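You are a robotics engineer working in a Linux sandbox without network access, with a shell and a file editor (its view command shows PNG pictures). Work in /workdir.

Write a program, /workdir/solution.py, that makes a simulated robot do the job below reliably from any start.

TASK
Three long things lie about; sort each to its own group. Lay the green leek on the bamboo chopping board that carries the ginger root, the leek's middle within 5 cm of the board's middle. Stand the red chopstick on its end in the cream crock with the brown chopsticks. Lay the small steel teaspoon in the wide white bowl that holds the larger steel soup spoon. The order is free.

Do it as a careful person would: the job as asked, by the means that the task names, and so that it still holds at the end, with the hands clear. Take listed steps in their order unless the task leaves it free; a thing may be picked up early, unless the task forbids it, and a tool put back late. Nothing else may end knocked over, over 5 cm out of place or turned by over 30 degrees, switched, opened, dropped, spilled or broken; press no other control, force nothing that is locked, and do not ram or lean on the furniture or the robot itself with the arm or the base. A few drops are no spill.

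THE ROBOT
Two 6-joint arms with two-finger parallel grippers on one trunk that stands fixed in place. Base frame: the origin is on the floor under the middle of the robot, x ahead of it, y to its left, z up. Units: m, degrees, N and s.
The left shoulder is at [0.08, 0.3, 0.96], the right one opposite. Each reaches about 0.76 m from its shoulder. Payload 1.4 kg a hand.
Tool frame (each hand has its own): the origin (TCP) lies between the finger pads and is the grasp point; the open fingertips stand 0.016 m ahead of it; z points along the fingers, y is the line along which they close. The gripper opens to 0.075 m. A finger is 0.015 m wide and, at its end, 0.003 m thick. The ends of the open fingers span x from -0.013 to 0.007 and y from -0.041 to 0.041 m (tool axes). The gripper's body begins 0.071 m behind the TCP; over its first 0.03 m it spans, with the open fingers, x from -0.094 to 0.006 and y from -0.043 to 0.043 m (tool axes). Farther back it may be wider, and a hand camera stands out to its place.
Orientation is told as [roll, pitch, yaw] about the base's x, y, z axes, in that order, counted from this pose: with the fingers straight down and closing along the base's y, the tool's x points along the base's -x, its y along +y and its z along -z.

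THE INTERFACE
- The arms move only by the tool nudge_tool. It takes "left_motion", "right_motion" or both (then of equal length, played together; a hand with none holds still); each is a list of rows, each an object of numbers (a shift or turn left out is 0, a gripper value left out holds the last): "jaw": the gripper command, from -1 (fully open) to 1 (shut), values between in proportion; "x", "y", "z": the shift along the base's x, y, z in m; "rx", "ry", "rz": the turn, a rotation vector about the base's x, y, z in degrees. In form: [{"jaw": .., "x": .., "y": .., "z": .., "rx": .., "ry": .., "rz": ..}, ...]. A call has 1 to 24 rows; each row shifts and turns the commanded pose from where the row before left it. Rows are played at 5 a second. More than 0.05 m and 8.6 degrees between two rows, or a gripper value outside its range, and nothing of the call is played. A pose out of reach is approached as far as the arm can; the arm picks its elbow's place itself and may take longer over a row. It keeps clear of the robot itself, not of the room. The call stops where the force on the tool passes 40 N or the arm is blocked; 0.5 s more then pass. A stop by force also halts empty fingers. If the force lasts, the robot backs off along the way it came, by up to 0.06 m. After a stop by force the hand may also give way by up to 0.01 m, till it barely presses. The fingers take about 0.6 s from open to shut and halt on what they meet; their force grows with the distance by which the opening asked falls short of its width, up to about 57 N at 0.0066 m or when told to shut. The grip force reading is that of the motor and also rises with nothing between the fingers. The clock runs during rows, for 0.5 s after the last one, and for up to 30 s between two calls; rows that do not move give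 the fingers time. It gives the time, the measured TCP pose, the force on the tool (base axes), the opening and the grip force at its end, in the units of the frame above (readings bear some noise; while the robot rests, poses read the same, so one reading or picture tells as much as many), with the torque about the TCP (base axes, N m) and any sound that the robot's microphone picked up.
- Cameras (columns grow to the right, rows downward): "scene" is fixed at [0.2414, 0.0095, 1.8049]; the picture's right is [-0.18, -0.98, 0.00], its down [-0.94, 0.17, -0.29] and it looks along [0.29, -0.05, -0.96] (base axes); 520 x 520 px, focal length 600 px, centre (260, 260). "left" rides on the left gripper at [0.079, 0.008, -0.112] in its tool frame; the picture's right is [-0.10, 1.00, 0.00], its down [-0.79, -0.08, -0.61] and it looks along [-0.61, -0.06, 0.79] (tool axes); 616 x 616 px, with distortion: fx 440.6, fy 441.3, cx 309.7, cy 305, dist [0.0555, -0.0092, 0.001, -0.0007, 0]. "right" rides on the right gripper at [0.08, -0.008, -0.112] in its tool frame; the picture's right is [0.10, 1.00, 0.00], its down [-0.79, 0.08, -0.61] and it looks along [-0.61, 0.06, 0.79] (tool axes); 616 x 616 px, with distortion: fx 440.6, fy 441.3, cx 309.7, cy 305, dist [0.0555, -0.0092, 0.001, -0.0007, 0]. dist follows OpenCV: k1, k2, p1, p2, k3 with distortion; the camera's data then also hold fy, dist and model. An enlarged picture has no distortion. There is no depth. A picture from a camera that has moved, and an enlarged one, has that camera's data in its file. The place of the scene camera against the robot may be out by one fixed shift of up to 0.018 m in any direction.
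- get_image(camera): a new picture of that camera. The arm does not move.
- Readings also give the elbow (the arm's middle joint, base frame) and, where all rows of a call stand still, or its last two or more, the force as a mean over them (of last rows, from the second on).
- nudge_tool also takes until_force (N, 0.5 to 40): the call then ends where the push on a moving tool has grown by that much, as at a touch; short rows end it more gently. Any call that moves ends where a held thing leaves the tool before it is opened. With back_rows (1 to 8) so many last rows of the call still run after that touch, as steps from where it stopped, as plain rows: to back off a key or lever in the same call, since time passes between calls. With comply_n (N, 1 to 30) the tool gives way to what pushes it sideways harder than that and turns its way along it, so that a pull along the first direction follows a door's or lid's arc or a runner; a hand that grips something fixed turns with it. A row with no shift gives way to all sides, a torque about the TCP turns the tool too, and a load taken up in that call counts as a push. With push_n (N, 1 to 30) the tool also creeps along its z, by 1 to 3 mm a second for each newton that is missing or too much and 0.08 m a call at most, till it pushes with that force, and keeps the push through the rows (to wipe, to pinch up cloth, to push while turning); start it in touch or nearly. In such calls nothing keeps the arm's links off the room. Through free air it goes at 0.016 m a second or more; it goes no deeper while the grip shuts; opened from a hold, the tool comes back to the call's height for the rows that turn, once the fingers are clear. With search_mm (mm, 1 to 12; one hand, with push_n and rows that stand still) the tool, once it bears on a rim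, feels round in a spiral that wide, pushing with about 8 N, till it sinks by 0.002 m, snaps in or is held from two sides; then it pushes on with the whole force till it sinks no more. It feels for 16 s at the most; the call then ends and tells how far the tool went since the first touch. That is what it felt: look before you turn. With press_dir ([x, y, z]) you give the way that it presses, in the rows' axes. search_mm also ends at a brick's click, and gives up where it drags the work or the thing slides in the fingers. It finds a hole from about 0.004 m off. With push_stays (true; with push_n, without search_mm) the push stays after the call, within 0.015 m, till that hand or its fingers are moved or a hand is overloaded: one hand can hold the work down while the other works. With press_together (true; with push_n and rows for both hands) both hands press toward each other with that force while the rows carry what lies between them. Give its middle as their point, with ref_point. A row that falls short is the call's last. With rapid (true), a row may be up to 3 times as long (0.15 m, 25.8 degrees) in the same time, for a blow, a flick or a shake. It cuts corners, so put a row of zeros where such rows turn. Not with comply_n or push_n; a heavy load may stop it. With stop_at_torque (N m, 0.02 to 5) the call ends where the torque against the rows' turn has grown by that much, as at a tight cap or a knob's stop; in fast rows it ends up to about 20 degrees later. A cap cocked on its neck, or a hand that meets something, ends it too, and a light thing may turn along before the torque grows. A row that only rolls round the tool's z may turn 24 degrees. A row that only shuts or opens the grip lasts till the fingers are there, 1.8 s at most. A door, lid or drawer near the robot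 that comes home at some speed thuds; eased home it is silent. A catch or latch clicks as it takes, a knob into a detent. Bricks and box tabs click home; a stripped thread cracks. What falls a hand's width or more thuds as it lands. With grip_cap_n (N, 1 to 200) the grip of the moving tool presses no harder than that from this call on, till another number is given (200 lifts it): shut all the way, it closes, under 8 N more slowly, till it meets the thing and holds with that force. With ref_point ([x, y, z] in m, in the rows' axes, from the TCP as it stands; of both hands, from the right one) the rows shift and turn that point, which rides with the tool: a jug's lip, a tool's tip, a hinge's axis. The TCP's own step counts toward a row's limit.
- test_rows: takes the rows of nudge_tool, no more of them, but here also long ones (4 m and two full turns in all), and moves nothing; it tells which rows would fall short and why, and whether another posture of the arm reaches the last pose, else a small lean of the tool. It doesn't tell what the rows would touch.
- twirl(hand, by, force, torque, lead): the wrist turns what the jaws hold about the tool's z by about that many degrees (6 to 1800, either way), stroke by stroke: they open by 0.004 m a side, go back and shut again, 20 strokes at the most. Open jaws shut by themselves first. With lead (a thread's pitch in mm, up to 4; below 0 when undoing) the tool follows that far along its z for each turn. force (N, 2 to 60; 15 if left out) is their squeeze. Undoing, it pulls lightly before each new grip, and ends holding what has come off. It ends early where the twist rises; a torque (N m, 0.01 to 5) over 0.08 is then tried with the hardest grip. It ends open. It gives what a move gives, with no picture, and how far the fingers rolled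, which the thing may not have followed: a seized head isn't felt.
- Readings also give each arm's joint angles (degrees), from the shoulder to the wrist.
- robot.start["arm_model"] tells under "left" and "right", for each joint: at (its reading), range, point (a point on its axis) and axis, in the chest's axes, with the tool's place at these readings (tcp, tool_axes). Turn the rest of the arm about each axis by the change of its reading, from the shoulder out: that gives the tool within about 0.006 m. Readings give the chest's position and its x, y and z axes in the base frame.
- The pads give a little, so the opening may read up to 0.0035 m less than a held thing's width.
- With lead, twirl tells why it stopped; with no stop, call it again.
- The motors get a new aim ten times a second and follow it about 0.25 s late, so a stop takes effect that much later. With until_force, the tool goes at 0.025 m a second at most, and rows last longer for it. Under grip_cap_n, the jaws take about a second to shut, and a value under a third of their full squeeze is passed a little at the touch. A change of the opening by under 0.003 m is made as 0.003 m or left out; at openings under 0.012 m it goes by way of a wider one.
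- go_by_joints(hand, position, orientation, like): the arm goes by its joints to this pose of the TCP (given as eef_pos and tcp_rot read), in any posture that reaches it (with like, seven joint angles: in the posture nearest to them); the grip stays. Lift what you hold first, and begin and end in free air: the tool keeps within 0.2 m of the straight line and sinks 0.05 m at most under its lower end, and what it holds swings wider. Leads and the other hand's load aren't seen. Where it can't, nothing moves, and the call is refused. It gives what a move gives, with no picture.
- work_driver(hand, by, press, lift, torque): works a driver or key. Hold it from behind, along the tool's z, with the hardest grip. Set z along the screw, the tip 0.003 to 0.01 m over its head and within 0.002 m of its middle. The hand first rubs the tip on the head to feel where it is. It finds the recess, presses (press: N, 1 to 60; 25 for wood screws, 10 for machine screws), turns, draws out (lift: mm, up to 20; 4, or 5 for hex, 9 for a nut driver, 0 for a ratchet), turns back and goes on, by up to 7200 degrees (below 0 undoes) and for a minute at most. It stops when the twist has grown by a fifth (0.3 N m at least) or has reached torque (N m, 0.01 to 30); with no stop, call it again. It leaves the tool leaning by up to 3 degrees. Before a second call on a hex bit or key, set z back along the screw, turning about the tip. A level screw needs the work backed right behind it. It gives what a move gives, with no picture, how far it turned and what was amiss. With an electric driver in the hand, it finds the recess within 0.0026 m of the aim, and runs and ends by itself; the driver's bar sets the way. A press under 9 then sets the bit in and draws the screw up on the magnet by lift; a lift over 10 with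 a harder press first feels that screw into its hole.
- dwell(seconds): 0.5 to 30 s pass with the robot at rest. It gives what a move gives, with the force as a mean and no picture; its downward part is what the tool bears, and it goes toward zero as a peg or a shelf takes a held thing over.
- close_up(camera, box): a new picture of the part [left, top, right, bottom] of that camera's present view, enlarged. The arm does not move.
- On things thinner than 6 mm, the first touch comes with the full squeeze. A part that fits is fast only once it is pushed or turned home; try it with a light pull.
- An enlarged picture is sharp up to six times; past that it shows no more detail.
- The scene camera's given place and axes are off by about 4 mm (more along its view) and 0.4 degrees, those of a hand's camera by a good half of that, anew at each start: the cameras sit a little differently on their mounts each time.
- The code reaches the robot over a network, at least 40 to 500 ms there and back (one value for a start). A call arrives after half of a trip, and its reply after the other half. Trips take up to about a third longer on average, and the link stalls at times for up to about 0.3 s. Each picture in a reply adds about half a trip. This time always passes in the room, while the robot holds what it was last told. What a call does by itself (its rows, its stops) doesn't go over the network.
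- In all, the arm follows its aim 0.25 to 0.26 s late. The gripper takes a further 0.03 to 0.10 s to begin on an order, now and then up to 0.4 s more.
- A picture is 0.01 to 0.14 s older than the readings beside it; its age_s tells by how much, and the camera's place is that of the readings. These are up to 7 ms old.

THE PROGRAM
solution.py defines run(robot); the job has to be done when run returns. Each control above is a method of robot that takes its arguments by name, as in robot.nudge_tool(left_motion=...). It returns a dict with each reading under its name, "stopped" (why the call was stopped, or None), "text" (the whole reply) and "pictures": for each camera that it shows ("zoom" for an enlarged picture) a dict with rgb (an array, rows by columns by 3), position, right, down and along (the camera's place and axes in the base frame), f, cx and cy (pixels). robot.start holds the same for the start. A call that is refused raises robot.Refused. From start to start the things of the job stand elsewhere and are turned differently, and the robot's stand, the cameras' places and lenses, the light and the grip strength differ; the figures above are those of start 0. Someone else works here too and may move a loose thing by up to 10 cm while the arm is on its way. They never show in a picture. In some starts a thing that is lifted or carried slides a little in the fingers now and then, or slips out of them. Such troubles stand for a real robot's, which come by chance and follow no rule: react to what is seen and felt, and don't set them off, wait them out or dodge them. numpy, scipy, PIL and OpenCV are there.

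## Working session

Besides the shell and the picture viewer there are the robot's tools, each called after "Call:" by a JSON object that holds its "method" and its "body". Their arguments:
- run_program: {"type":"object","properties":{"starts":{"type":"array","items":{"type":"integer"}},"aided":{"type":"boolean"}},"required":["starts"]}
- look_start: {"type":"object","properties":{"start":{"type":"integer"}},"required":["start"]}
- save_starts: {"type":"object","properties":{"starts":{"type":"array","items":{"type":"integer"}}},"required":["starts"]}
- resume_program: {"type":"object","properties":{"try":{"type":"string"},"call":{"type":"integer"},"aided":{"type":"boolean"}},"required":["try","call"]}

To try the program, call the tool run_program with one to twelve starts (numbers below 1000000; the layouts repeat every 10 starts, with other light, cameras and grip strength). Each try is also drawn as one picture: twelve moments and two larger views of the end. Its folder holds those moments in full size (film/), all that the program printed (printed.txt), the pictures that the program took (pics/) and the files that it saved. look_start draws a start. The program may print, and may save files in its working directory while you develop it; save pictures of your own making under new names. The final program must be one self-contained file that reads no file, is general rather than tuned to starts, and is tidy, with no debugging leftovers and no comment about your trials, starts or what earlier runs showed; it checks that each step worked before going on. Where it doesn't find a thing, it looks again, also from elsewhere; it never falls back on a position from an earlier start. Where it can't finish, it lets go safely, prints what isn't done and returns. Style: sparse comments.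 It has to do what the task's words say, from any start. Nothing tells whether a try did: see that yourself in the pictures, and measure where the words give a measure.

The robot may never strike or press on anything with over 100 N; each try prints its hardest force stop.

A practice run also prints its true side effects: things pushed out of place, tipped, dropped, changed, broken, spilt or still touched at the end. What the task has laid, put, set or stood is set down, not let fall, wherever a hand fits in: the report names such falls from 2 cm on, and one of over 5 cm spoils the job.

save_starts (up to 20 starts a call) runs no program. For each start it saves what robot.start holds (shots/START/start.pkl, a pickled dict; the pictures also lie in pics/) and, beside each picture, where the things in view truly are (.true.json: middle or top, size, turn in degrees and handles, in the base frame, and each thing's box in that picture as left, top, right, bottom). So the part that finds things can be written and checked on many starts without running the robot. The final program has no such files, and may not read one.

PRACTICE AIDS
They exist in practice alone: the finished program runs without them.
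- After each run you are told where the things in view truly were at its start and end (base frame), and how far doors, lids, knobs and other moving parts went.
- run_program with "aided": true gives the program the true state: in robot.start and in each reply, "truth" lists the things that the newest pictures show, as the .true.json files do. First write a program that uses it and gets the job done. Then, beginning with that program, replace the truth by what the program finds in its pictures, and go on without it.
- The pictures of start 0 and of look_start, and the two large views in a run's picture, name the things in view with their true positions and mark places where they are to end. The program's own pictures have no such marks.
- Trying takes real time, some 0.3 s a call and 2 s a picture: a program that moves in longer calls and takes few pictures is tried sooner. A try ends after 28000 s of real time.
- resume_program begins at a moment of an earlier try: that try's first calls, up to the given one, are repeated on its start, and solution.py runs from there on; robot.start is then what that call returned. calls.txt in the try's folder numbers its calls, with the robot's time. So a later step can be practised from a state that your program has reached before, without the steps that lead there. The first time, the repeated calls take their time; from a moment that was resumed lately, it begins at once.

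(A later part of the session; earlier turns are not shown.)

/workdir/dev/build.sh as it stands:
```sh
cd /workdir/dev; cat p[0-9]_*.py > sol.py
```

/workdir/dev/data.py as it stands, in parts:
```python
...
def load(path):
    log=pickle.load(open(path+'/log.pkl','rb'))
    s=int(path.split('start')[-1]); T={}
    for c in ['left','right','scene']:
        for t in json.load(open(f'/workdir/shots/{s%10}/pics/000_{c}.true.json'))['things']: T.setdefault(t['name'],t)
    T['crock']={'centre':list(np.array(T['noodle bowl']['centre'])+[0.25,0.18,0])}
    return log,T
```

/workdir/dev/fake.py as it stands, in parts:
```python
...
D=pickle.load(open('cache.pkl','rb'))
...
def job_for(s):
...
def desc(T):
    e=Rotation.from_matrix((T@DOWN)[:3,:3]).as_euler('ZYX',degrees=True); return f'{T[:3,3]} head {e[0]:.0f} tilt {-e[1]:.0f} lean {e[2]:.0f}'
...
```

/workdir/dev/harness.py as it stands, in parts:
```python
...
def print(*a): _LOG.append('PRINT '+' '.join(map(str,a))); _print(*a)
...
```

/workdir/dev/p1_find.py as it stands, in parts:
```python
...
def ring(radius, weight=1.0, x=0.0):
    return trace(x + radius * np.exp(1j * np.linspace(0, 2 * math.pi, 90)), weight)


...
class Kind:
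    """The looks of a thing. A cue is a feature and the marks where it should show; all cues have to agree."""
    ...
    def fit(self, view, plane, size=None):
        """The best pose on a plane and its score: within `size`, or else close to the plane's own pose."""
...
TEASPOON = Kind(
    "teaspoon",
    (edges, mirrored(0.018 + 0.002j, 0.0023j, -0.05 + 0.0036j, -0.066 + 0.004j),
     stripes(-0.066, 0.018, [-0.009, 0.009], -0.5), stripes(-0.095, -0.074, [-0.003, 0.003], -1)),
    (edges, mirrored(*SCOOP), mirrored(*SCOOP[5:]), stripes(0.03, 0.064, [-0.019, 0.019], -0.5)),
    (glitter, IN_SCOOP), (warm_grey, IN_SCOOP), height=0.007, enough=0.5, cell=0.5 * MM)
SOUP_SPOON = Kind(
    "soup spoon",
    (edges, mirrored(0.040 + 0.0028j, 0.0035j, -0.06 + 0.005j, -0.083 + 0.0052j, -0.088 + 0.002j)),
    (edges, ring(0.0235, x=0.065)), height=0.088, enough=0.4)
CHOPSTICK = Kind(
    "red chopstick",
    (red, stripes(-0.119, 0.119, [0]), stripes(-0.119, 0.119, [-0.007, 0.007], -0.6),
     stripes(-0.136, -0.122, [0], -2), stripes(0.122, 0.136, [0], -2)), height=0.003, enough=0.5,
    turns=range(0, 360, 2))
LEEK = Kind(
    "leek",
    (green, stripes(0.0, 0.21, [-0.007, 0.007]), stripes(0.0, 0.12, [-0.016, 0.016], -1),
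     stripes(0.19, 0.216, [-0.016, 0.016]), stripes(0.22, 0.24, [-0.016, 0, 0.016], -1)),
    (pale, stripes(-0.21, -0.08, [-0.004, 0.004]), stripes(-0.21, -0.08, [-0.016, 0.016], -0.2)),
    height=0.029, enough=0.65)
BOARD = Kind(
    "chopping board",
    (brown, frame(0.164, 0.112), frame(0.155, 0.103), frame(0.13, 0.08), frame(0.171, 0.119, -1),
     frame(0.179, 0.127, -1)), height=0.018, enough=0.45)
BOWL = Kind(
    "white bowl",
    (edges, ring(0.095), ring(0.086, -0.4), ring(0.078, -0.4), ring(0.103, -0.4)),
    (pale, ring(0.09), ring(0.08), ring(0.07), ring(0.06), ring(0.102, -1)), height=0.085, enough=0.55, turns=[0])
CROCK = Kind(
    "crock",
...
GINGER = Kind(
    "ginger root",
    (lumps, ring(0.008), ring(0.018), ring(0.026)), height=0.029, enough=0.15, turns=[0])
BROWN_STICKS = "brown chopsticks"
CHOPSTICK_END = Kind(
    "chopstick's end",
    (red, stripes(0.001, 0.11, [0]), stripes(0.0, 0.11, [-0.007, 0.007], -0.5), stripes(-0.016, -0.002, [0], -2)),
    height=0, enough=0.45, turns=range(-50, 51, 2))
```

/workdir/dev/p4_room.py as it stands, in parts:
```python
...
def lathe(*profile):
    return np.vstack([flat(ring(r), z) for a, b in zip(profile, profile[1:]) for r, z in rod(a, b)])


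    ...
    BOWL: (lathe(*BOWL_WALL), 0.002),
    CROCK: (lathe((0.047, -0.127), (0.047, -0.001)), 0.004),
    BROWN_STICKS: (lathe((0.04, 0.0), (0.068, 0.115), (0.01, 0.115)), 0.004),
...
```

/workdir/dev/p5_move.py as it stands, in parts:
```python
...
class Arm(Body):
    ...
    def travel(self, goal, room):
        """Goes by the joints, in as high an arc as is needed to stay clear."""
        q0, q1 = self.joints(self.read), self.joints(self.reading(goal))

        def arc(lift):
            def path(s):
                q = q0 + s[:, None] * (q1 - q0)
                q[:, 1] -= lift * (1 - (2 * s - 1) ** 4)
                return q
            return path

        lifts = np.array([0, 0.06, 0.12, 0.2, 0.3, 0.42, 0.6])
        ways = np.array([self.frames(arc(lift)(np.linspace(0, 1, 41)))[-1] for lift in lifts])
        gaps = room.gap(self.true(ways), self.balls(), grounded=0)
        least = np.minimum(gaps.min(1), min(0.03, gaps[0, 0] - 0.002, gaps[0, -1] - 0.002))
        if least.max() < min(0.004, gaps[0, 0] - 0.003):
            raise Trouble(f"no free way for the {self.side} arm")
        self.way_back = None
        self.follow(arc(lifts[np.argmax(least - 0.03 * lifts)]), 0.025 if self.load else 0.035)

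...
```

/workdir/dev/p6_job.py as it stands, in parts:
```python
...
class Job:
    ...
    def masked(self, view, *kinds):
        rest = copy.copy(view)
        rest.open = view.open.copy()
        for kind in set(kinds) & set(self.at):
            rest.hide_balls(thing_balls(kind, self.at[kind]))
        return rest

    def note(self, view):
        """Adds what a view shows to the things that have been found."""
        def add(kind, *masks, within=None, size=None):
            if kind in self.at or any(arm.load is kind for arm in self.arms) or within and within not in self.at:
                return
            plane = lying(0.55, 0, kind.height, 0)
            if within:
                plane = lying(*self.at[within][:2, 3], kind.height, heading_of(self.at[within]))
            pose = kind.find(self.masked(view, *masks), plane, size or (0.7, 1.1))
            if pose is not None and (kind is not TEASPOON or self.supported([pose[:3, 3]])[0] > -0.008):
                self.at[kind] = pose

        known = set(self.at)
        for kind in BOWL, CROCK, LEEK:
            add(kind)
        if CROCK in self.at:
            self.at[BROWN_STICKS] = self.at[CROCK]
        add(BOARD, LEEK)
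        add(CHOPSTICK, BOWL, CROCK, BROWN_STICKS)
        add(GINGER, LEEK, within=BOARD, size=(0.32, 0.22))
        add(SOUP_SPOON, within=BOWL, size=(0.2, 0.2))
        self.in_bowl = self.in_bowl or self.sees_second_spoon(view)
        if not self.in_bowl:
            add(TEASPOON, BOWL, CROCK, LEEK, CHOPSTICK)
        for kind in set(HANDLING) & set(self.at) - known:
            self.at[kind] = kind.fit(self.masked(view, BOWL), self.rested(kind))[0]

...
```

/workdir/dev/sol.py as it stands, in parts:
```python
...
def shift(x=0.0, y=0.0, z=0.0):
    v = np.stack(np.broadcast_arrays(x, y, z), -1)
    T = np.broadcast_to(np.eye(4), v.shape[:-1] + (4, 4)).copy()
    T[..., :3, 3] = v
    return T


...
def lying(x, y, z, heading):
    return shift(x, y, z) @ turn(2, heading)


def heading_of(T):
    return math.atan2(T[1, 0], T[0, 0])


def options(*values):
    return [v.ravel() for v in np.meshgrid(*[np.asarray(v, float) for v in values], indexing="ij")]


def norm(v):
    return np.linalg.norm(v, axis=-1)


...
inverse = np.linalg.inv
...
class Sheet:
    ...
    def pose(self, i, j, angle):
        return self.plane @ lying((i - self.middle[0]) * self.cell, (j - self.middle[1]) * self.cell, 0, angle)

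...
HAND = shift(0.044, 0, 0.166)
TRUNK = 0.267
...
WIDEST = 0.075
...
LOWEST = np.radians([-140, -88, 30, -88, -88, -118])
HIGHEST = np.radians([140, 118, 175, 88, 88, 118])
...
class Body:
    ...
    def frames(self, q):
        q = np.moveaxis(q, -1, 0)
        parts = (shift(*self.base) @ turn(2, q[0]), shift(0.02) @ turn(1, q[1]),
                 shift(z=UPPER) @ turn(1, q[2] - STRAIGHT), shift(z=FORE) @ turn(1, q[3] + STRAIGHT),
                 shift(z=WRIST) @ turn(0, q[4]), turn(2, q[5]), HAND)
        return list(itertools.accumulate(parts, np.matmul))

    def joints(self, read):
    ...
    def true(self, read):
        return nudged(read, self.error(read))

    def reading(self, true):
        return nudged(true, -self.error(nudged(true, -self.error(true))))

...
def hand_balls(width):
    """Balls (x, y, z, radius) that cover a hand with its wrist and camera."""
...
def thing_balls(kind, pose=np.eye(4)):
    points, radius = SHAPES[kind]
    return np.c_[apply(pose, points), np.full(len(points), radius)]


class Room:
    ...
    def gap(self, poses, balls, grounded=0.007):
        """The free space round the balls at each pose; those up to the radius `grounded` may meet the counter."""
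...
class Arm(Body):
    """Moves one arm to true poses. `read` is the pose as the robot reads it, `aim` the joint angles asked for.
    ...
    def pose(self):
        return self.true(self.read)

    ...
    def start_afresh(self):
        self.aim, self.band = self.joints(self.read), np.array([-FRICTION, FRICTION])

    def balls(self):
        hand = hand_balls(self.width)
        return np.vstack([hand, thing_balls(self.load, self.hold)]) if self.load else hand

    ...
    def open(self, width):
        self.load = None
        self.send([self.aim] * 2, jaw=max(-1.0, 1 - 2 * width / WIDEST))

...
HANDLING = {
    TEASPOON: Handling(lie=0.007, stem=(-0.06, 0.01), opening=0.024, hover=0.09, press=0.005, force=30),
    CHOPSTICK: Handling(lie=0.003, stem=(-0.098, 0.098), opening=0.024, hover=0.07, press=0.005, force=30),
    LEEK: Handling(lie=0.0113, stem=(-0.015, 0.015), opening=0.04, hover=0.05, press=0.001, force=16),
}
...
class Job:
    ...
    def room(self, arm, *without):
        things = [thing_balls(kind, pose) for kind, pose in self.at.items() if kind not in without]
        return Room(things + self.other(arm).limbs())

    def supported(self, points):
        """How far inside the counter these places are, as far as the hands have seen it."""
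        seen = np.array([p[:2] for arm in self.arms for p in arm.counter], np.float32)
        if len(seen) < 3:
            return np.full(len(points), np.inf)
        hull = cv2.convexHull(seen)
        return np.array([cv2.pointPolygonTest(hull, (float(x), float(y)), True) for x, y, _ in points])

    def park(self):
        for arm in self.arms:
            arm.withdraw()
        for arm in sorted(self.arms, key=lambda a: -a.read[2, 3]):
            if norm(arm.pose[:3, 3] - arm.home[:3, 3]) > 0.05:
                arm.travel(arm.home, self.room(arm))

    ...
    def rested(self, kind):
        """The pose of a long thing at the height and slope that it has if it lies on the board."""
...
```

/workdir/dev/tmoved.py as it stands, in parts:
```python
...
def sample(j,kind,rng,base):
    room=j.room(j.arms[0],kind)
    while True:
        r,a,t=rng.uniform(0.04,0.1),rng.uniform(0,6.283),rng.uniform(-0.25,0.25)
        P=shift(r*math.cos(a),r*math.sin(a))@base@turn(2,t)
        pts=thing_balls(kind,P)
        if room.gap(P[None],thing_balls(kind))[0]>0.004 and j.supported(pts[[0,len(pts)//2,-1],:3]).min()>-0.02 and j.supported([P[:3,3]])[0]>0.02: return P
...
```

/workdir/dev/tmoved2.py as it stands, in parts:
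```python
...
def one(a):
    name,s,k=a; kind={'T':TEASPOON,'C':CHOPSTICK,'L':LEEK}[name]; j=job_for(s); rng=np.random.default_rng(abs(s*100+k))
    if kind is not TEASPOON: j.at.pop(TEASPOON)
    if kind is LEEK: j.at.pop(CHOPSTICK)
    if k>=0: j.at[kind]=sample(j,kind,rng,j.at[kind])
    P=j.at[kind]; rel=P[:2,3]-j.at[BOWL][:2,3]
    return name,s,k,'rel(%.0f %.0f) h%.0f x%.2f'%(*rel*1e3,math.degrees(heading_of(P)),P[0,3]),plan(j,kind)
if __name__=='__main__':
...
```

View /workdir/runs/014_start47/film.png

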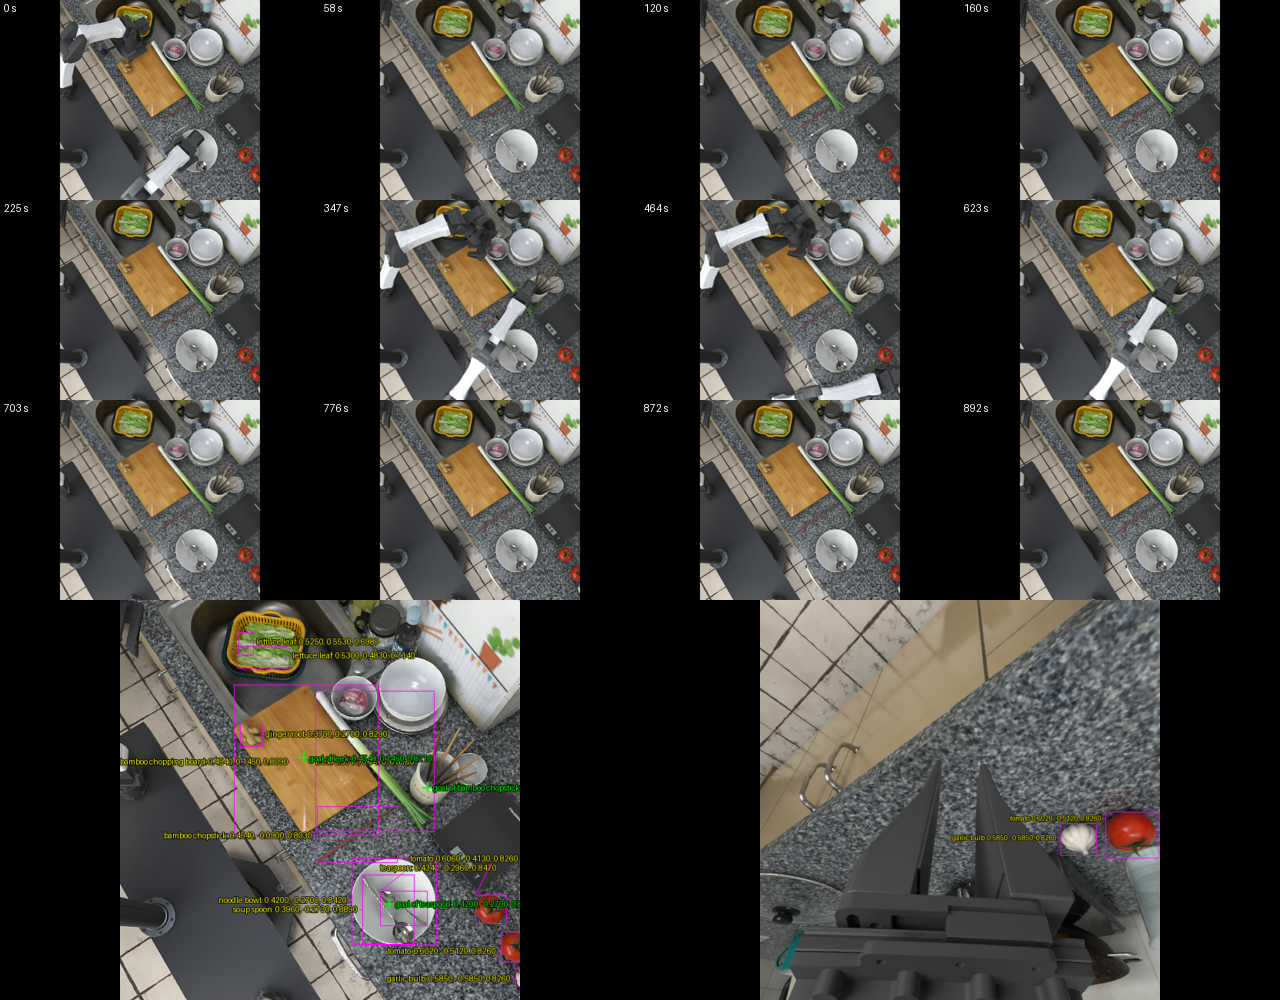

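```bash
cd /workdir; grep -n "PRINT\|PRELUDE\|^sort" runs/014_start47/log.txt | head -20; n=$(grep -n "no free way" runs/014_start47/log.txt | head -1 | cut -d: -f1); sed -n "$((n-45)),$((n+3))p" runs/014_start47/log.txt | cut -c1-200
```

```text
98:PRELUDE OVER
113:sort_teaspoon 
161:sort_chopstick 
193:PRINT no free way for the right arm
218:sort_chopstick 
252:PRINT no free way for the right arm
276:sort_chopstick 
310:PRINT no free way for the right arm
334:sort_chopstick 
368:PRINT no free way for the right arm
392:sort_leek 
394:PRINT no way to take the leek to the board
407:sort_leek 
409:PRINT no way to take the leek to the board
422:sort_leek 
424:PRINT no way to take the leek to the board
437:sort_leek 
439:PRINT no way to take the leek to the board
452:sort_chopstick 
486:PRINT no free way for the right arm
  #99 t221 r n9 d(6 1 94) -> (451.9 -299.3 959.7) F[1, 0, -1] w17.8 g0  miss(2.5 0.6 3.1)
  #100 t225 r n16 d(-239 -256 33) -> (215.0 -553.5 996.6) F[2, 0, 0] w17.8 g0  miss(-0.9 -1.0 -2.9)
  #101 pic scene TRUE teaspoon [434, -296, 847] y107.0 t36
    fit white bowl 0.93 (429.3 -278.3 885.0) h0.0 p0.0 r0
    fit crock 0.41 (682.3 -97.6 930.0) h0.0 p0.0 r0
    fit leek 0.97 (598.1 41.5 829.0) h-86.5 p0.0 r0
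    fit chopping board 1.00 (464.0 141.0 818.0) h90.0 p0.0 r0
    fit red chopstick 0.92 (462.0 -88.6 803.0) h179.7 p0.0 r0
    fit ginger root 0.61 (381.9 258.9 829.0) h90.0 p0.0 r0
    fit soup spoon 0.75 (405.2 -282.5 888.0) h-90.0 p0.0 r0
    fit leek near 0.96 d(-0.9 3.0 0.0) h0.5 p0.0 r0
    fit red chopstick near 0.92 d(0.0 0.0 0.0) h0.0 p0.0 r0
    in_bowl True
sort_chopstick 
need crock
need red chopstick
post_watcher left
  #111 t239 l n3 d(0 0 0) jaw-1.00 -> (211.3 545.9 1000.4) F[0, 0, -1] w74.8 g0 
  #112 t244 l n23 d(313 -391 35) -> (522.1 156.2 1036.4) F[-6, 0, -4] w74.8 g0  miss(-0.5 0.7 -2.3)
  #113 pic left TRUE rice bowl [638, 197, 828] y-100.0 t0
    look left fixes6 (537.2 154.1 1040.7) h-60 t40 l-0
pick right red chopstick
  #114 t247 r n3 d(0 0 0) jaw0.36 -> (214.5 -552.2 996.3) F[1, 0, 0] w23.8 g0 
  #115 t251 r n15 d(241 139 -34) -> (455.4 -416.2 967.4) F[-4, 1, -2] w23.8 g0 
  #116 t254 r n15 d(61 328 -77) -> (518.9 -90.2 891.7) F[-10, -4, -2] w23.8 g0  miss(1.6 0.0 1.9)
  #117 pic right 
    look right fixes10 (526.0 -101.2 890.4) h-1 t8 l8
    fit red chopstick near 0.84 d(0.0 0.0 0.0) h0.0 p0.0 r0
  #118 t258 r n7 d(-2 4 -43) -> (516.8 -83.1 851.8) F[-1, -1, 1] w23.8 g0  miss(-0.6 0.8 1.5)
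  #119 pic right 
    look right fixes11 (524.3 -94.7 850.1) h-1 t8 l8
    fit red chopstick near 0.84 d(0.0 0.0 0.0) h0.0 p0.0 r0
  #120 t261 r n6 d(-1 4 -23) -> (516.7 -80.8 828.3) F[1, 0, 2] w23.8 g0  miss(-0.4 -0.3 -0.0)
  #121 t263 r n7 d(0 0 -14) -> (515.4 -79.8 821.8) F[5, 1, 5] w23.8 g0  miss(-1.7 -0.4 7.7)
  #122 t265 r n4 d(0 0 0) jaw1.00 -> (517.3 -79.9 820.4) F[-5, -2, 4] w4.1 g31 
  #123 pic right TRUE chopstick [453, -84, 804] y0.0 t5
    look right fixes12 (525.3 -92.0 818.8) h-2 t8 l8
    hold (-65.0 0.0 -6.4) h0.0 p8.5 r0
lift right 
  #124 t269 r n8 d(5 -2 55) -> (518.1 -80.3 857.7) F[2, 0, -1] w4.1 g32  miss(0.5 -0.4 -2.5)
stand_in_crock right
post_watcher left
  #125 pic left TRUE chopstick [453, -83, 839] y0.0 t5
    look left fixes7 (537.5 153.1 1040.9) h-60 t40 l-0
    fit crock near 0.27 FAIL d(3.4 -2.1 0.0) h0.0 p0.0 r0
PRINT no free way for the right arm
  #126 t272 r n6 d(-1 -8 32) -> (516.4 -87.5 885.1) F[-1, 1, -2] w4.1 g31  miss(-0.9 1.9 -4.6)
  #127 t274 r n5 d(-2 9 -28) -> (514.8 -80.2 860.4) F[7, 2, 1] w4.1 g31  miss(-2.8 -0.2 -9.6)
set_down right
```

```bash
cd /workdir; python - <<'EOF'
import json,glob
f=sorted(glob.glob('shots/0/pics/*scene*.true.json'))[0]
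d=json.load(open(f))
for t in (d if isinstance(d,list) else d.get('things',d)):
    print({k:v for k,v in t.items() if k not in('box',)})
EOF
cat dev/tmoved.py | head -30; cat dev/tnote.py
```

```text
{'name': 'leek', 'centre': [0.611, 0.136, 0.829], 'size': [0.436, 0.044, 0.023], 'yaw': -90.0, 'tilt': 0, 'foot_top_z': [0.818, 0.841]}
{'name': 'bamboo chopping board', 'centre': [0.504, 0.195, 0.809], 'size': [0.333, 0.229, 0.018], 'yaw': -90.0, 'tilt': 0, 'foot_top_z': [0.8, 0.818]}
{'name': 'bamboo chopstick', 'centre': [0.545, -0.01, 0.803], 'size': [0.24, 0.006, 0.006], 'yaw': 0.0, 'tilt': 0, 'foot_top_z': [0.8, 0.806]}
{'name': 'teaspoon', 'centre': [0.475, -0.069, 0.807], 'size': [0.14, 0.029, 0.014], 'yaw': -155.0, 'tilt': 0, 'foot_top_z': [0.8, 0.814], 'handles': [[0.492, -0.061, 0.807]]}
{'name': 'noodle bowl', 'centre': [0.47, -0.22, 0.842], 'size': [0.19, 0.187, 0.085], 'yaw': -90.0, 'tilt': 0, 'foot_top_z': [0.8, 0.885]}
{'name': 'ginger root', 'centre': [0.42, 0.32, 0.829], 'size': [0.07, 0.05, 0.021], 'yaw': -90.0, 'tilt': 0, 'foot_top_z': [0.818, 0.839]}
{'name': 'soup spoon', 'centre': [0.446, -0.223, 0.889], 'size': [0.177, 0.045, 0.018], 'yaw': -91.0, 'tilt': 1, 'foot_top_z': [0.878, 0.899], 'handles': [[0.446, -0.198, 0.889]]}
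{'name': 'small rice bowl', 'centre': [0.677, 0.251, 0.828], 'size': [0.116, 0.116, 0.057], 'yaw': -110.0, 'tilt': 0, 'foot_top_z': [0.8, 0.857]}
{'name': 'piece of raw pork', 'centre': [0.681, 0.252, 0.824], 'corners': [[0.71, 0.235, 0.826], [0.687, 0.287, 0.823], [0.649, 0.275, 0.823], [0.658, 0.223, 0.826]], 'top_z': 0.845}
{'name': 'top drawer', 'centre': [0.568, -0.272, 0.678], 'handles': [[0.32, -0.272, 0.694]], 'moves': 'slides', 'axis': [-1.0, 0.0, 0.0], 'now': 0.0, 'shut_open': [0.0, 0.475]}
{'name': 'lettuce leaf', 'centre': [0.58, 0.533, 0.714], 'size': [0.146, 0.046, 0.018], 'yaw': 138.0, 'tilt': 0, 'foot_top_z': [0.705, 0.723]}
{'name': 'tomato', 'centre': [0.656, -0.363, 0.826], 'corners': [[0.686, -0.376, 0.827], [0.669, -0.333, 0.824], [0.627, -0.346, 0.83], [0.641, -0.391, 0.826]], 'top_z': 0.852}
{'name': 'lettuce leaf', 'centre': [0.591, 0.542, 0.684], 'size': [0.145, 0.064, 0.013], 'yaw': -43.0, 'tilt': 0, 'foot_top_z': [0.678, 0.691]}
{'name': 'kitchen scale tare button', 'centre': [0.678, -0.286, 0.819], 'handles': [[0.678, -0.286, 0.821]], 'moves': 'slides', 'axis': [0.0, 0.0, -1.0], 'now': -0.0, 'shut_open': [0.0, 0.002]}
{'name': 'lettuce leaf', 'centre': [0.614, 0.567, 0.714], 'size': [0.174, 0.046, 0.018], 'yaw': -43.0, 'tilt': 0, 'foot_top_z': [0.705, 0.723]}
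{'name': 'tomato', 'centre': [0.652, -0.462, 0.826], 'corners': [[0.682, -0.45, 0.822], [0.64, -0.432, 0.826], [0.621, -0.474, 0.825], [0.666, -0.492, 0.824]], 'top_z': 0.853}
from fake import *
import multiprocessing as mp
def sample(j,kind,rng,base):
    room=j.room(j.arms[0],kind)
    while True:
        r,a,t=rng.uniform(0.04,0.1),rng.uniform(0,6.283),rng.uniform(-0.25,0.25)
        P=shift(r*math.cos(a),r*math.sin(a))@base@turn(2,t)
        pts=thing_balls(kind,P)
        if room.gap(P[None],thing_balls(kind))[0]>0.004 and j.supported(pts[[0,len(pts)//2,-1],:3]).min()>-0.02 and j.supported([P[:3,3]])[0]>0.02: return P
def one(a):
    s,k=a; j=job_for(s); rng=np.random.default_rng(s*100+k)
    P=j.at[TEASPOON]=sample(j,TEASPOON,rng,j.at[TEASPOON])
    rel=P[:2,3]-j.at[BOWL][:2,3]
    try:
        arm,g=j.plan_teaspoon(); gap=j.room(arm,TEASPOON).gap(P@g,hand_balls(0.024))
        out='direct %s gap %.3f %s'%(arm.side,gap,desc(P@g).split(']')[1])
    except Trouble:
        G,awk=grips(TEASPOON,[-0.06,-0.045,-0.025,-0.005,0.01],[0,180],range(-24,45,8),range(-32,33,8))
        best=[]
        for arm in j.arms:
            for name,poses in (('up',np.stack([backed(P@G,h) for h in(0,0.09,0.03)])),('ax',np.stack([P@G@shift(z=-h) for h in(0,0.09,0.03)]))):
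                m=arm.merit(j.room(arm,TEASPOON),poses,hand_balls(0.026),least=0.0)-awk
                i=m.argmax()
                if np.isfinite(m[i]): best.append((m[i],'%s %s along %.3f gap %.3f %s'%(name,arm.side,G[i,0,3],j.room(arm,TEASPOON).gap(P@G[i],hand_balls(0.024)),desc(P@G[i]).split(']')[1])))
        out='EXT '+max(best)[1] if best else 'NONE'
    return s,k,'r %.3f rel(%.3f %.3f) h%.0f x%.2f'%(norm(rel),*rel,math.degrees(heading_of(P)),P[0,3]),out
if __name__=='__main__':
    for s in range(10): job_for(s)
    with mp.Pool(4) as p: R=p.map(one,[(s,k) for s in range(10) for k in range(12)])
    print(collections.Counter(r[3].split()[0] for r in R))
from fake import *
import json,glob,rv
def truth(s):
    T=json.load(open(glob.glob(f'/workdir/shots/{s}/pics/*scene*.true.json')[0])); T=T if isinstance(T,list) else T.get('things',T)
    return {t['name']:np.array(t.get('centre',t.get('top'))) for t in T if t.get('tilt')!=78 and ('centre' in t or 'top' in t)}
old=Kind.fit; S={}
def fit(self,view,plane,size=None):
    r=old(self,view,plane,size)
    if size: S[self.name]=r[1]
    return r
Kind.fit=fit
for run in sys.argv[1:]:
    s=int(run.split('start')[1].split(':')[0]); k=int(run.split(':')[1]) if ':' in run else 0
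    v=rv.scenes(run.split(':')[0])[k][1]; j=job_for(s%10); j.at={}; j.arms[0].counter=[]; S.clear(); j.note(v); T=truth(s%10)
    off=j.at[BOWL][:2,3]-T['noodle bowl'][:2]
    print(run,' '.join('%s %.2f %s'%(K.name[-5:],S.get(K.name,0),np.round((j.at[K][:2,3]-T[n][:2]-off)*1e3).astype(int) if K in j.at and n in T else '-') for K,n in((BOARD,'bamboo chopping board'),(LEEK,'leek'),(CHOPSTICK,'bamboo chopstick'),(CROCK,'crock'),(TEASPOON,'teaspoon'))),j.in_bowl,flush=True)
```

```bash
cd /workdir/dev; python - <<'EOF'
import pickle,cv2,numpy as np
V=pickle.load(open('../runs/014_start47/views.pkl','rb'))
v=[x for x in V if x[1]=='scene'][0][2]
cv2.imwrite('/tmp/sc.png',v['rgb'][150:1250,450:1560,::-1])
EOF
```

```text
(no output)
```

View /tmp/sc.png

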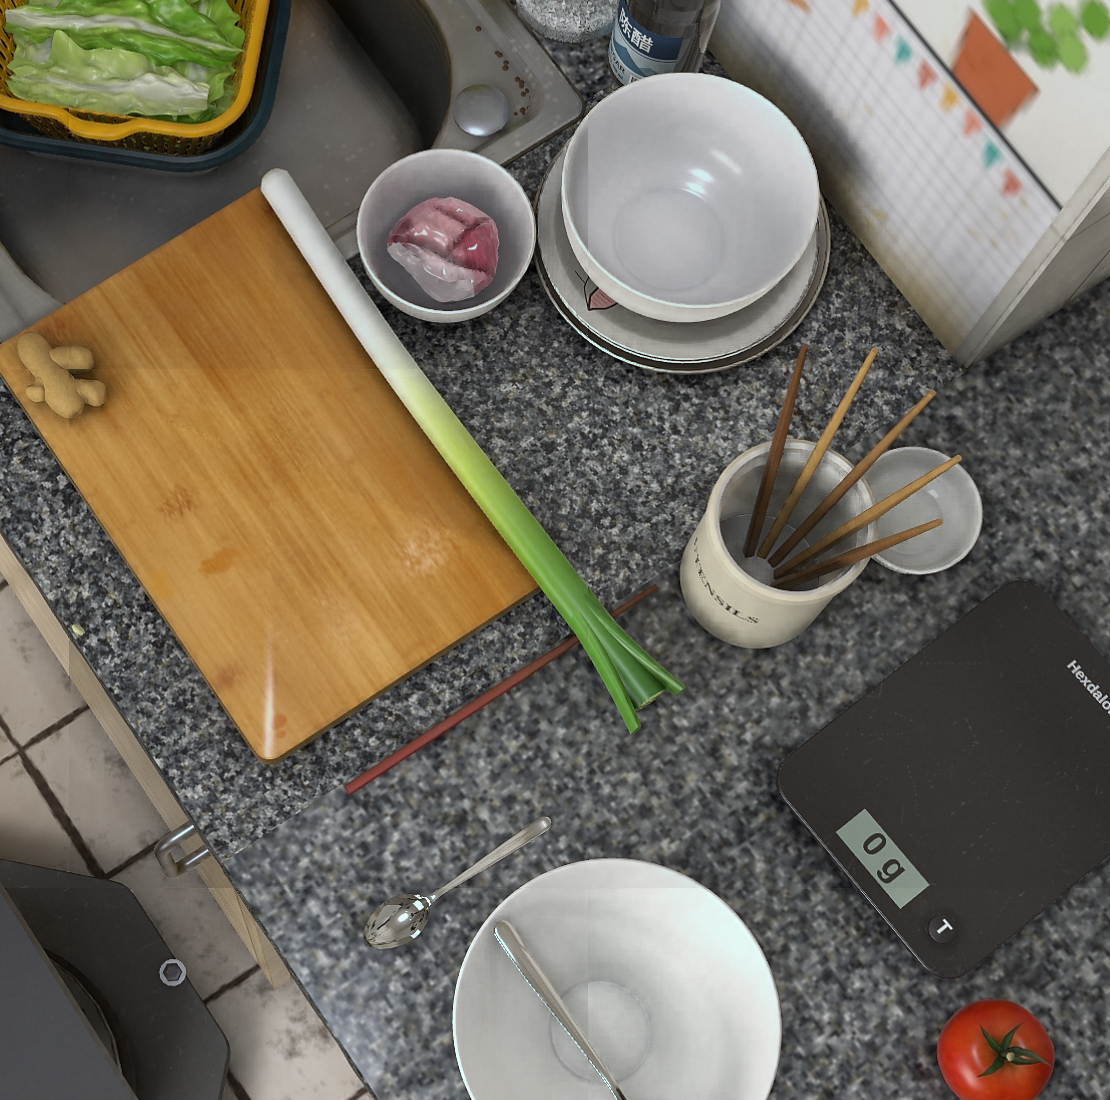

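```bash
cd /workdir/dev && python - <<'EOF'
import re
def sub(f,a,b,n=1):
    s=open(f).read(); assert s.count(a)>=1,(f,a); open(f,'w').write(s.replace(a,b) if n==0 else s.replace(a,b,n))
sub('p1_find.py','''CROCK = Kind(''','''SMALL_BOWL = Kind(
    "small bowl",
    (edges, ring(0.058), ring(0.05, -0.4), ring(0.066, -0.4)),
    (pale, ring(0.053), ring(0.047), ring(0.065, -0.6)), height=0.057, enough=0.45, turns=[0])
CROCK = Kind(''')
sub('p4_room.py','''    CROCK: (lathe''','''    SMALL_BOWL: (lathe((0.028, -0.055), (0.046, -0.034), (0.056, -0.001)), 0.002),
    CROCK: (lathe''')
sub('p6_job.py','''        add(BOARD, LEEK)
''','''        add(BOARD, LEEK)
        add(SMALL_BOWL, BOWL, CROCK)
''')
sub('p5_move.py','''        """Goes by the joints, in as high an arc as is needed to stay clear."""''','''        """Goes by the joints, raising the arm and drawing it in as far as is needed to stay clear."""''')
sub('p5_move.py','''        def arc(lift):
            def path(s):
                q = q0 + s[:, None] * (q1 - q0)
                q[:, 1] -= lift * (1 - (2 * s - 1) ** 4)
                return q
            return path

        lifts = np.array([0, 0.06, 0.12, 0.2, 0.3, 0.42, 0.6])
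        ways = np.array([self.frames(arc(lift)(np.linspace(0, 1, 41)))[-1] for lift in lifts])
''','''        lifts, folds = options([0, 0.06, 0.12, 0.2, 0.3, 0.42, 0.6], [0, 0.15, 0.3])

        def arc(k):
            bulge = np.array([0, -lifts[k] - folds[k], folds[k], 0, 0, 0])
            return lambda s: q0 + s[:, None] * (q1 - q0) + (1 - (2 * s[:, None] - 1) ** 4) * bulge

        ways = np.array([self.frames(arc(k)(np.linspace(0, 1, 41)))[-1] for k in range(len(lifts))])
''')
sub('p5_move.py','''        q0, q1 = self.joints(self.read), self.joints(self.reading(goal))

        lifts''','''        q0, q1 = self.joints(self.read), self.joints(self.reading(goal))
        lifts''')
sub('p5_move.py','''arc(lifts[np.argmax(least - 0.03 * lifts)])''','''arc(np.argmax(least - 0.03 * lifts - 0.06 * folds))''')
EOF
sh build.sh; rm -f /tmp/at?.pkl; cat > tsmall.py <<'EOF'
from fake import *
import json,glob
for s in D:
    v,T,H,st=D[s]; j=Job(type('r',(),dict(start=pickle.load(open(f'../shots/{s}/start.pkl','rb')))))
    for k in BOWL,CROCK: j.at[k]=k.fit(v,lying(0.55,0,k.height,0),(0.7,1.1))[0]
    m=j.masked(v,BOWL,CROCK); P,sc=SMALL_BOWL.fit(m,lying(0.55,0,SMALL_BOWL.height,0),(0.7,1.1))
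    j.at[SMALL_BOWL]=P; P2,sc2=SMALL_BOWL.fit(j.masked(v,BOWL,CROCK,SMALL_BOWL),lying(0.55,0,SMALL_BOWL.height,0),(0.7,1.1))
    print(s,np.round((P[:2,3]-j.at[BOWL][:2,3])*1e3-(207,471)),'%.2f'%sc,'next %.2f'%sc2,np.round((P2[:2,3]-j.at[BOWL][:2,3])*1e3))
EOF
python tsmall.py
```

```text
0 [2. 6.] 0.69 next 0.42 [-218.  -44.]
1 [2. 9.] 0.64 next 0.39 [-181. -219.]
2 [3. 5.] 0.75 next 0.42 [-229.  -83.]
3 [ 5. 11.] 0.52 next 0.42 [-217. -258.]
4 [5. 1.] 0.75 next 0.42 [306. 400.]
5 [0. 6.] 0.77 next 0.37 [296. 393.]
6 [5. 7.] 0.75 next 0.36 [357. 441.]
7 [1. 9.] 0.75 next 0.38 [-60. 187.]
8 [1. 4.] 0.71 next 0.40 [-55. 194.]
9 [6. 7.] 0.78 next 0.42 [-193.  431.]
11 [1. 4.] 0.66 next 0.43 [-183. -296.]
14 [1. 7.] 0.62 next 0.40 [ 32. 157.]
```

```bash
cd /workdir/dev && python - <<'EOF'
def sub(f,a,b,n=1):
    s=open(f).read(); assert s.count(a)>=1,(f,a); open(f,'w').write(s.replace(a,b) if n==0 else s.replace(a,b,n))
sub('p1_find.py','''    (pale, ring(0.053), ring(0.047), ring(0.065, -0.6)), height=0.057, enough=0.45, turns=[0])''','''    (pale, ring(0.053), ring(0.047), ring(0.065, -0.6)),
    (red, ring(0.012), ring(0.024)), height=0.057, enough=0.36, turns=[0])''')
sub('p1_find.py','"small bowl"','"small bowl of meat"')
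EOF
sh build.sh; python tsmall.py
cat > tkin.py <<'EOF'
# whole tasks on a kinematic stand-in
from fake import *
from tmoved import sample
import multiprocessing as mp
K={'T':TEASPOON,'C':CHOPSTICK,'L':LEEK,'B':BOWL,'K':CROCK,'D':BOARD}
CUR={}
def send(self,aims,jaw=None,**k):
    j=CUR['j']; P=self.frames(np.array(aims))[-1]
    skip=[x for x in (CUR.get('target'),) if x]
    if jaw is None and CUR.get('phase')=='travel':
        g=j.room(self).gap(P,self.balls(),grounded=0); CUR['gap']=min(CUR['gap'],g.min())
    w=(P@inverse(HAND))[:,:3,3]; bad=(w[:,0]<TRUNK-0.005)&(np.abs(w[:,1])<0.2)
    q=np.array(aims)
    if bad.any(): CUR['notes'].add('trunk%s%.0f'%(self.side[0],1e3*w[bad,0].min()))
    if ((q<LOWEST-0.03)|(q>HIGHEST+0.03)).any(): CUR['notes'].add('limit%s%s'%(self.side[0],np.nonzero(((q<LOWEST-0.03)|(q>HIGHEST+0.03)).any(0))[0]))
    self.aim=aims[-1]; self.read=P[-1]
    if jaw is not None: self.width=0.005 if jaw==1 else (1-jaw)/2*WIDEST
Arm.send=send
Arm.start_afresh=lambda s:(setattr(s,'aim',s.joints(s.read)),setattr(s,'band',np.zeros((2,6))))
Arm.look=lambda s,g:None
_open=Arm.open
def open_(s,w):
    if s.load:
        P=s.pose@s.hold; CUR['j'].at[s.load]=P; CUR['last']=s.load
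    _open(s,w)
Arm.open=open_
_tr=Arm.travel
def travel(s,goal,room):
    CUR['phase']='travel'
    try: _tr(s,goal,room)
    finally: CUR['phase']=None
Arm.travel=travel
Job.check=lambda s,k,v:s.at[k]
Job.glance=lambda s:None
Job.sees_standing=lambda s,v:True
CHOPSTICK_END.find=lambda *a:None
_pick=Job.pick
def pick(s,arm,kind,g):
    P=s.at[kind]; CUR['log'].append('%s%s al%.0f gap%.0f%s'%(kind.name[-4:],arm.side[0].upper(),g[0,3]*1e3,s.room(arm,kind).gap(P@g,hand_balls(HANDLING[kind].opening))*1e3,desc(P@g).split(']')[1].replace('head ','h').replace('tilt ','t').replace('lean ','l')))
    _pick(s,arm,kind,g)
Job.pick=pick
def play(j,todo):
    CUR.update(j=j,gap=1,notes=set(),log=[]); out=''
    for a in j.arms: a.way_back=None; a.start_afresh()
    try:
        for kind,task,target in todo:
            for n in range(3):
                task(); j.park(); P=j.at[kind]
                if norm(P[:2,3]-j.at[target][:2,3])<0.06 and P[2,3]>0.82:
                    if kind is not LEEK: j.at.pop(kind)
                    break
                j.at[kind]=lying(*P[:2,3],kind.height,heading_of(P)); j.at[kind]=j.rested(kind)
            else: out='LOOP'
    except Trouble as e: out='FAIL '+str(e)
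    return out,'gap%.0f'%(CUR['gap']*1e3),' '.join(CUR['notes']),' | '.join(CUR['log'])
def one(a):
    name,s,k=a; j=job_for(s); rng=np.random.default_rng(abs(s*100+k)); kind=K[name[0]]
    todo=[(TEASPOON,j.sort_teaspoon,BOWL),(CHOPSTICK,j.sort_chopstick,CROCK),(LEEK,j.sort_leek,BOARD)]
    if name[0] in 'CLKD': j.at.pop(TEASPOON); todo=todo[1:]
    if name[0] in 'LD': j.at.pop(CHOPSTICK); todo=todo[1:]
    if name=='Lb':
        j.at[LEEK]=lying(j.at[BOARD][0,3]+0.1145+0.0113+rng.uniform(0,0.012),j.at[LEEK][1,3]+rng.uniform(-0.04,0.04),0.829,heading_of(j.at[LEEK])); j.at[LEEK]=j.rested(LEEK)
    elif name=='Cl':
        j.at[LEEK]=lying(j.at[BOARD][0,3]+0.137,j.at[LEEK][1,3]-0.04,0.829,heading_of(j.at[LEEK])); j.at[LEEK]=j.rested(LEEK); j.at[CHOPSTICK]=sample(j,kind,rng,j.at[kind])
    elif k>=0 and kind in HANDLING:
        j.at[kind]=sample(j,kind,rng,j.at[kind]); j.at[kind]=j.rested(kind)
    elif k>=0:
        riders={BOWL:[SOUP_SPOON],CROCK:[BROWN_STICKS],BOARD:[GINGER]}[kind]
        while True:
            r,t=rng.uniform(0.03,0.1),rng.uniform(0,6.283); S=shift(r*math.cos(t),r*math.sin(t))
            if j.room(j.arms[0],kind,*riders,*([LEEK] if kind is BOARD else [])).gap((S@j.at[kind])[None],thing_balls(kind))[0]>0.003 and j.supported([(S@j.at[kind])[:3,3]])[0]>0.05: break
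        for x in [kind]+riders+([LEEK] if kind is BOARD else []): j.at[x]=S@j.at[x]
    P=j.at[kind]; rel=P[:2,3]-j.at[BOARD if kind is LEEK else BOWL][:2,3]
    if k>=0 and kind is not TEASPOON or kind is LEEK: todo=todo[:1]
    elif k>=0: todo=todo[:1]
    return name,s,k,'(%.0f %.0f) h%.0f x%.2f'%(*rel*1e3,math.degrees(heading_of(P)),P[0,3]),*play(j,todo)
if __name__=='__main__':
    for s in range(10): job_for(s)
    with mp.Pool(2) as p:
        n=0
        for r in p.imap(one,eval(sys.argv[1])):
            n+=1
            if len(sys.argv)<3 or r[4] or r[6] or int(r[5][3:])<int(sys.argv[2]): print(*r,flush=True)
        print(n,'cases')
EOF
timeout 500 python tkin.py "[('T',s,-1) for s in range(10)]"
```

```text
0 [2. 6.] 0.68 next 0.24 [ 190. -244.]
1 [2. 8.] 0.67 next 0.22 [ 192. -261.]
2 [3. 4.] 0.73 next 0.21 [ 163. -127.]
3 [ 5. 11.] 0.60 next 0.22 [ 167. -246.]
4 [5. 1.] 0.74 next 0.22 [ 153. -127.]
5 [0. 5.] 0.75 next 0.26 [ 185. -142.]
6 [5. 7.] 0.70 next 0.24 [ 136. -128.]
7 [1. 9.] 0.69 next 0.31 [ 184. -147.]
8 [1. 4.] 0.73 next 0.20 [ 201. -221.]
9 [6. 7.] 0.71 next 0.21 [ 182. -150.]
11 [1. 4.] 0.69 next 0.28 [ 176. -134.]
14 [1. 7.] 0.66 next 0.23 [-16. 189.]
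note 15.6s
note 13.1s
note 12.4s
note 11.3s
note 10.6s
note 11.0s
note 11.5s
note 10.5s
note 10.5s
note 12.0s
T 0 -1 (6 153) h-154 x0.48  gap19  poonR al-5 gap27 h28 t12 l-9 | tickR al-33 gap23 h-2 t16 l8 | tickR al78 gap24 h-1 t8 l8 | leekL al0 gap-0 h91 t0 l-15
T 1 -1 (-23 166) h8 x0.40  gap18  poonR al-24 gap26 h8 t12 l0 | tickL al4 gap20 h0 t16 l-0 | tickL al78 gap20 h0 t8 l0 | leekL al0 gap-0 h91 t0 l-5
T 2 -1 (-7 147) h16 x0.47  gap18  poonR al-25 gap15 h18 t12 l-9 | tickR al-7 gap21 h-4 t24 l9 | tickR al63 gap22 h-1 t8 l8 | leekL al0 gap-0 h90 t0 l-15
T 3 -1 (-40 151) h21 x0.44  gap16  poonR al-25 gap27 h23 t12 l-9 | tickL al-60 gap22 h0 t16 l-0 | tickL al78 gap19 h1 t8 l-8 | leekL al0 gap-0 h91 t0 l-15
T 4 -1 (-66 148) h12 x0.35  gap18  poonR al-22 gap28 h12 t0 l-9 | tickR al33 gap14 h-2 t16 l8 | tickR al78 gap12 h-0 t8 l0 | leekL al12 gap4 h91 t-20 l5
T 5 -1 (-20 141) h-176 x0.40  gap19  poonR al-19 gap14 h6 t12 l-9 | tickR al-5 gap22 h-2 t16 l8 | tickR al65 gap23 h1 t0 l8 | leekL al0 gap0 h91 t0 l-5
T 6 -1 (-58 166) h-9 x0.36  gap19  poonR al-24 gap24 h-9 t12 l0 | tickR al-5 gap22 h-2 t16 l8 | tickR al65 gap22 h-0 t-0 l8 | leekL al0 gap-0 h90 t0 l-5
T 7 -1 (-22 126) h180 x0.41  gap19  poonR al-19 gap13 h4 t11 l-18 | tickR al-5 gap23 h-2 t16 l8 | tickR al65 gap24 h1 t-0 l8 | leekL al0 gap-0 h91 t0 l-10
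T 8 -1 (-79 144) h163 x0.33  gap19  poonR al-8 gap28 h163 t-0 l9 | tickR al-5 gap22 h-2 t16 l8 | tickL al78 gap18 h0 t8 l0 | leekL al0 gap-0 h91 t0 l-5
T 9 -1 (6 139) h-5 x0.49  gap18  poonR al-25 gap15 h-3 t12 l-9 | tickR al-7 gap23 h-3 t24 l9 | tickR al63 gap24 h-1 t8 l8 | leekL al-2 gap-0 h88 t-10 l-15
10 cases
```

```bash
cd /workdir/dev && timeout 570 python tkin.py "[(n,s,k) for n in ('C','Cl','B','K','D','L') for s in range(10) for k in range(3)]" 8
```

```text
B 0 0 (0 0) h0 x0.46 FAIL no way to take the teaspoon gap1000  
B 0 2 (0 0) h0 x0.46 FAIL no way to take the teaspoon gap1000  
B 1 1 (0 0) h0 x0.37 FAIL no way to take the teaspoon gap1000  
```

```bash
cd /workdir/dev && (timeout 280 python tkin.py "[(n,s,k) for n in ('K','L') for s in range(10) for k in range(2)]" 8; timeout 280 python tkin.py "[(n,s,k) for n in ('D','Lb') for s in range(10) for k in range(2)]" 8) | cut -c1-220
```

```text
Lb 0 0 (133 -79) h-89 x0.64 FAIL no way to take the leek to the board gap1000  
Lb 0 1 (132 -24) h-89 x0.63 FAIL no way to take the leek to the board gap1000  
Lb 1 0 (136 -52) h-89 x0.59 FAIL no way to take the leek to the board gap1000  
Lb 1 1 (137 -71) h-89 x0.59 FAIL no way to take the leek to the board gap1000  
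Lb 2 0 (134 -44) h-90 x0.64 FAIL no way to take the leek to the board gap1000  
Lb 2 1 (138 -54) h-90 x0.65 FAIL no way to take the leek to the board gap1000  
Lb 3 0 (134 -59) h-89 x0.65 FAIL no way to take the leek to the board gap1000  
Lb 3 1 (131 -87) h-89 x0.64 FAIL no way to take the leek to the board gap1000  
Lb 4 0 (128 -50) h-91 x0.54 FAIL no way to take the leek to the board gap1000  
Lb 4 1 (134 -68) h-91 x0.55 FAIL no way to take the leek to the board gap1000  
Lb 5 0 (133 -30) h-89 x0.59 FAIL no way to take the leek to the board gap1000  
Lb 5 1 (138 -47) h-89 x0.59 FAIL no way to take the leek to the board gap1000  
Lb 6 0 (128 -100) h-90 x0.58 FAIL no way to take the leek to the board gap1000  
Lb 6 1 (136 -100) h-90 x0.59 FAIL no way to take the leek to the board gap1000  
Lb 7 0 (129 -79) h-89 x0.58 FAIL no way to take the leek to the board gap1000  
Lb 7 1 (137 -23) h-89 x0.59 FAIL no way to take the leek to the board gap1000  
Lb 8 0 (130 -97) h-89 x0.57 FAIL no way to take the leek to the board gap1000  
Lb 8 1 (127 -74) h-89 x0.57 FAIL no way to take the leek to the board gap1000  
Lb 9 0 (126 -97) h-90 x0.64 FAIL no way to take the leek to the board gap1000  
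Lb 9 1 (134 -25) h-90 x0.65 FAIL no way to take the leek to the board gap1000  
40 cases
```

```bash
cd /workdir/dev && pkill -f tkin.py; sed -i 's/room=j.room(j.arms\[0\],kind)$/room=j.room(j.arms[0],kind,*([BOARD] if kind is LEEK else []))/' tmoved.py && grep -n "room=" tmoved.py && time (timeout 400 python tkin.py "[(n,s,k) for n in ('K','L') for s in range(10) for k in range(3)]" 8 | cut -c1-220)
```

```text
4:    room=j.room(j.arms[0],kind,*([BOARD] if kind is LEEK else []))
L 8 1 (132 -125) h-81 x0.57 FAIL no way to take the leek to the board gap1000  
60 cases
real	0m38.671s
user	1m15.751s
sys	0m0.535s
```

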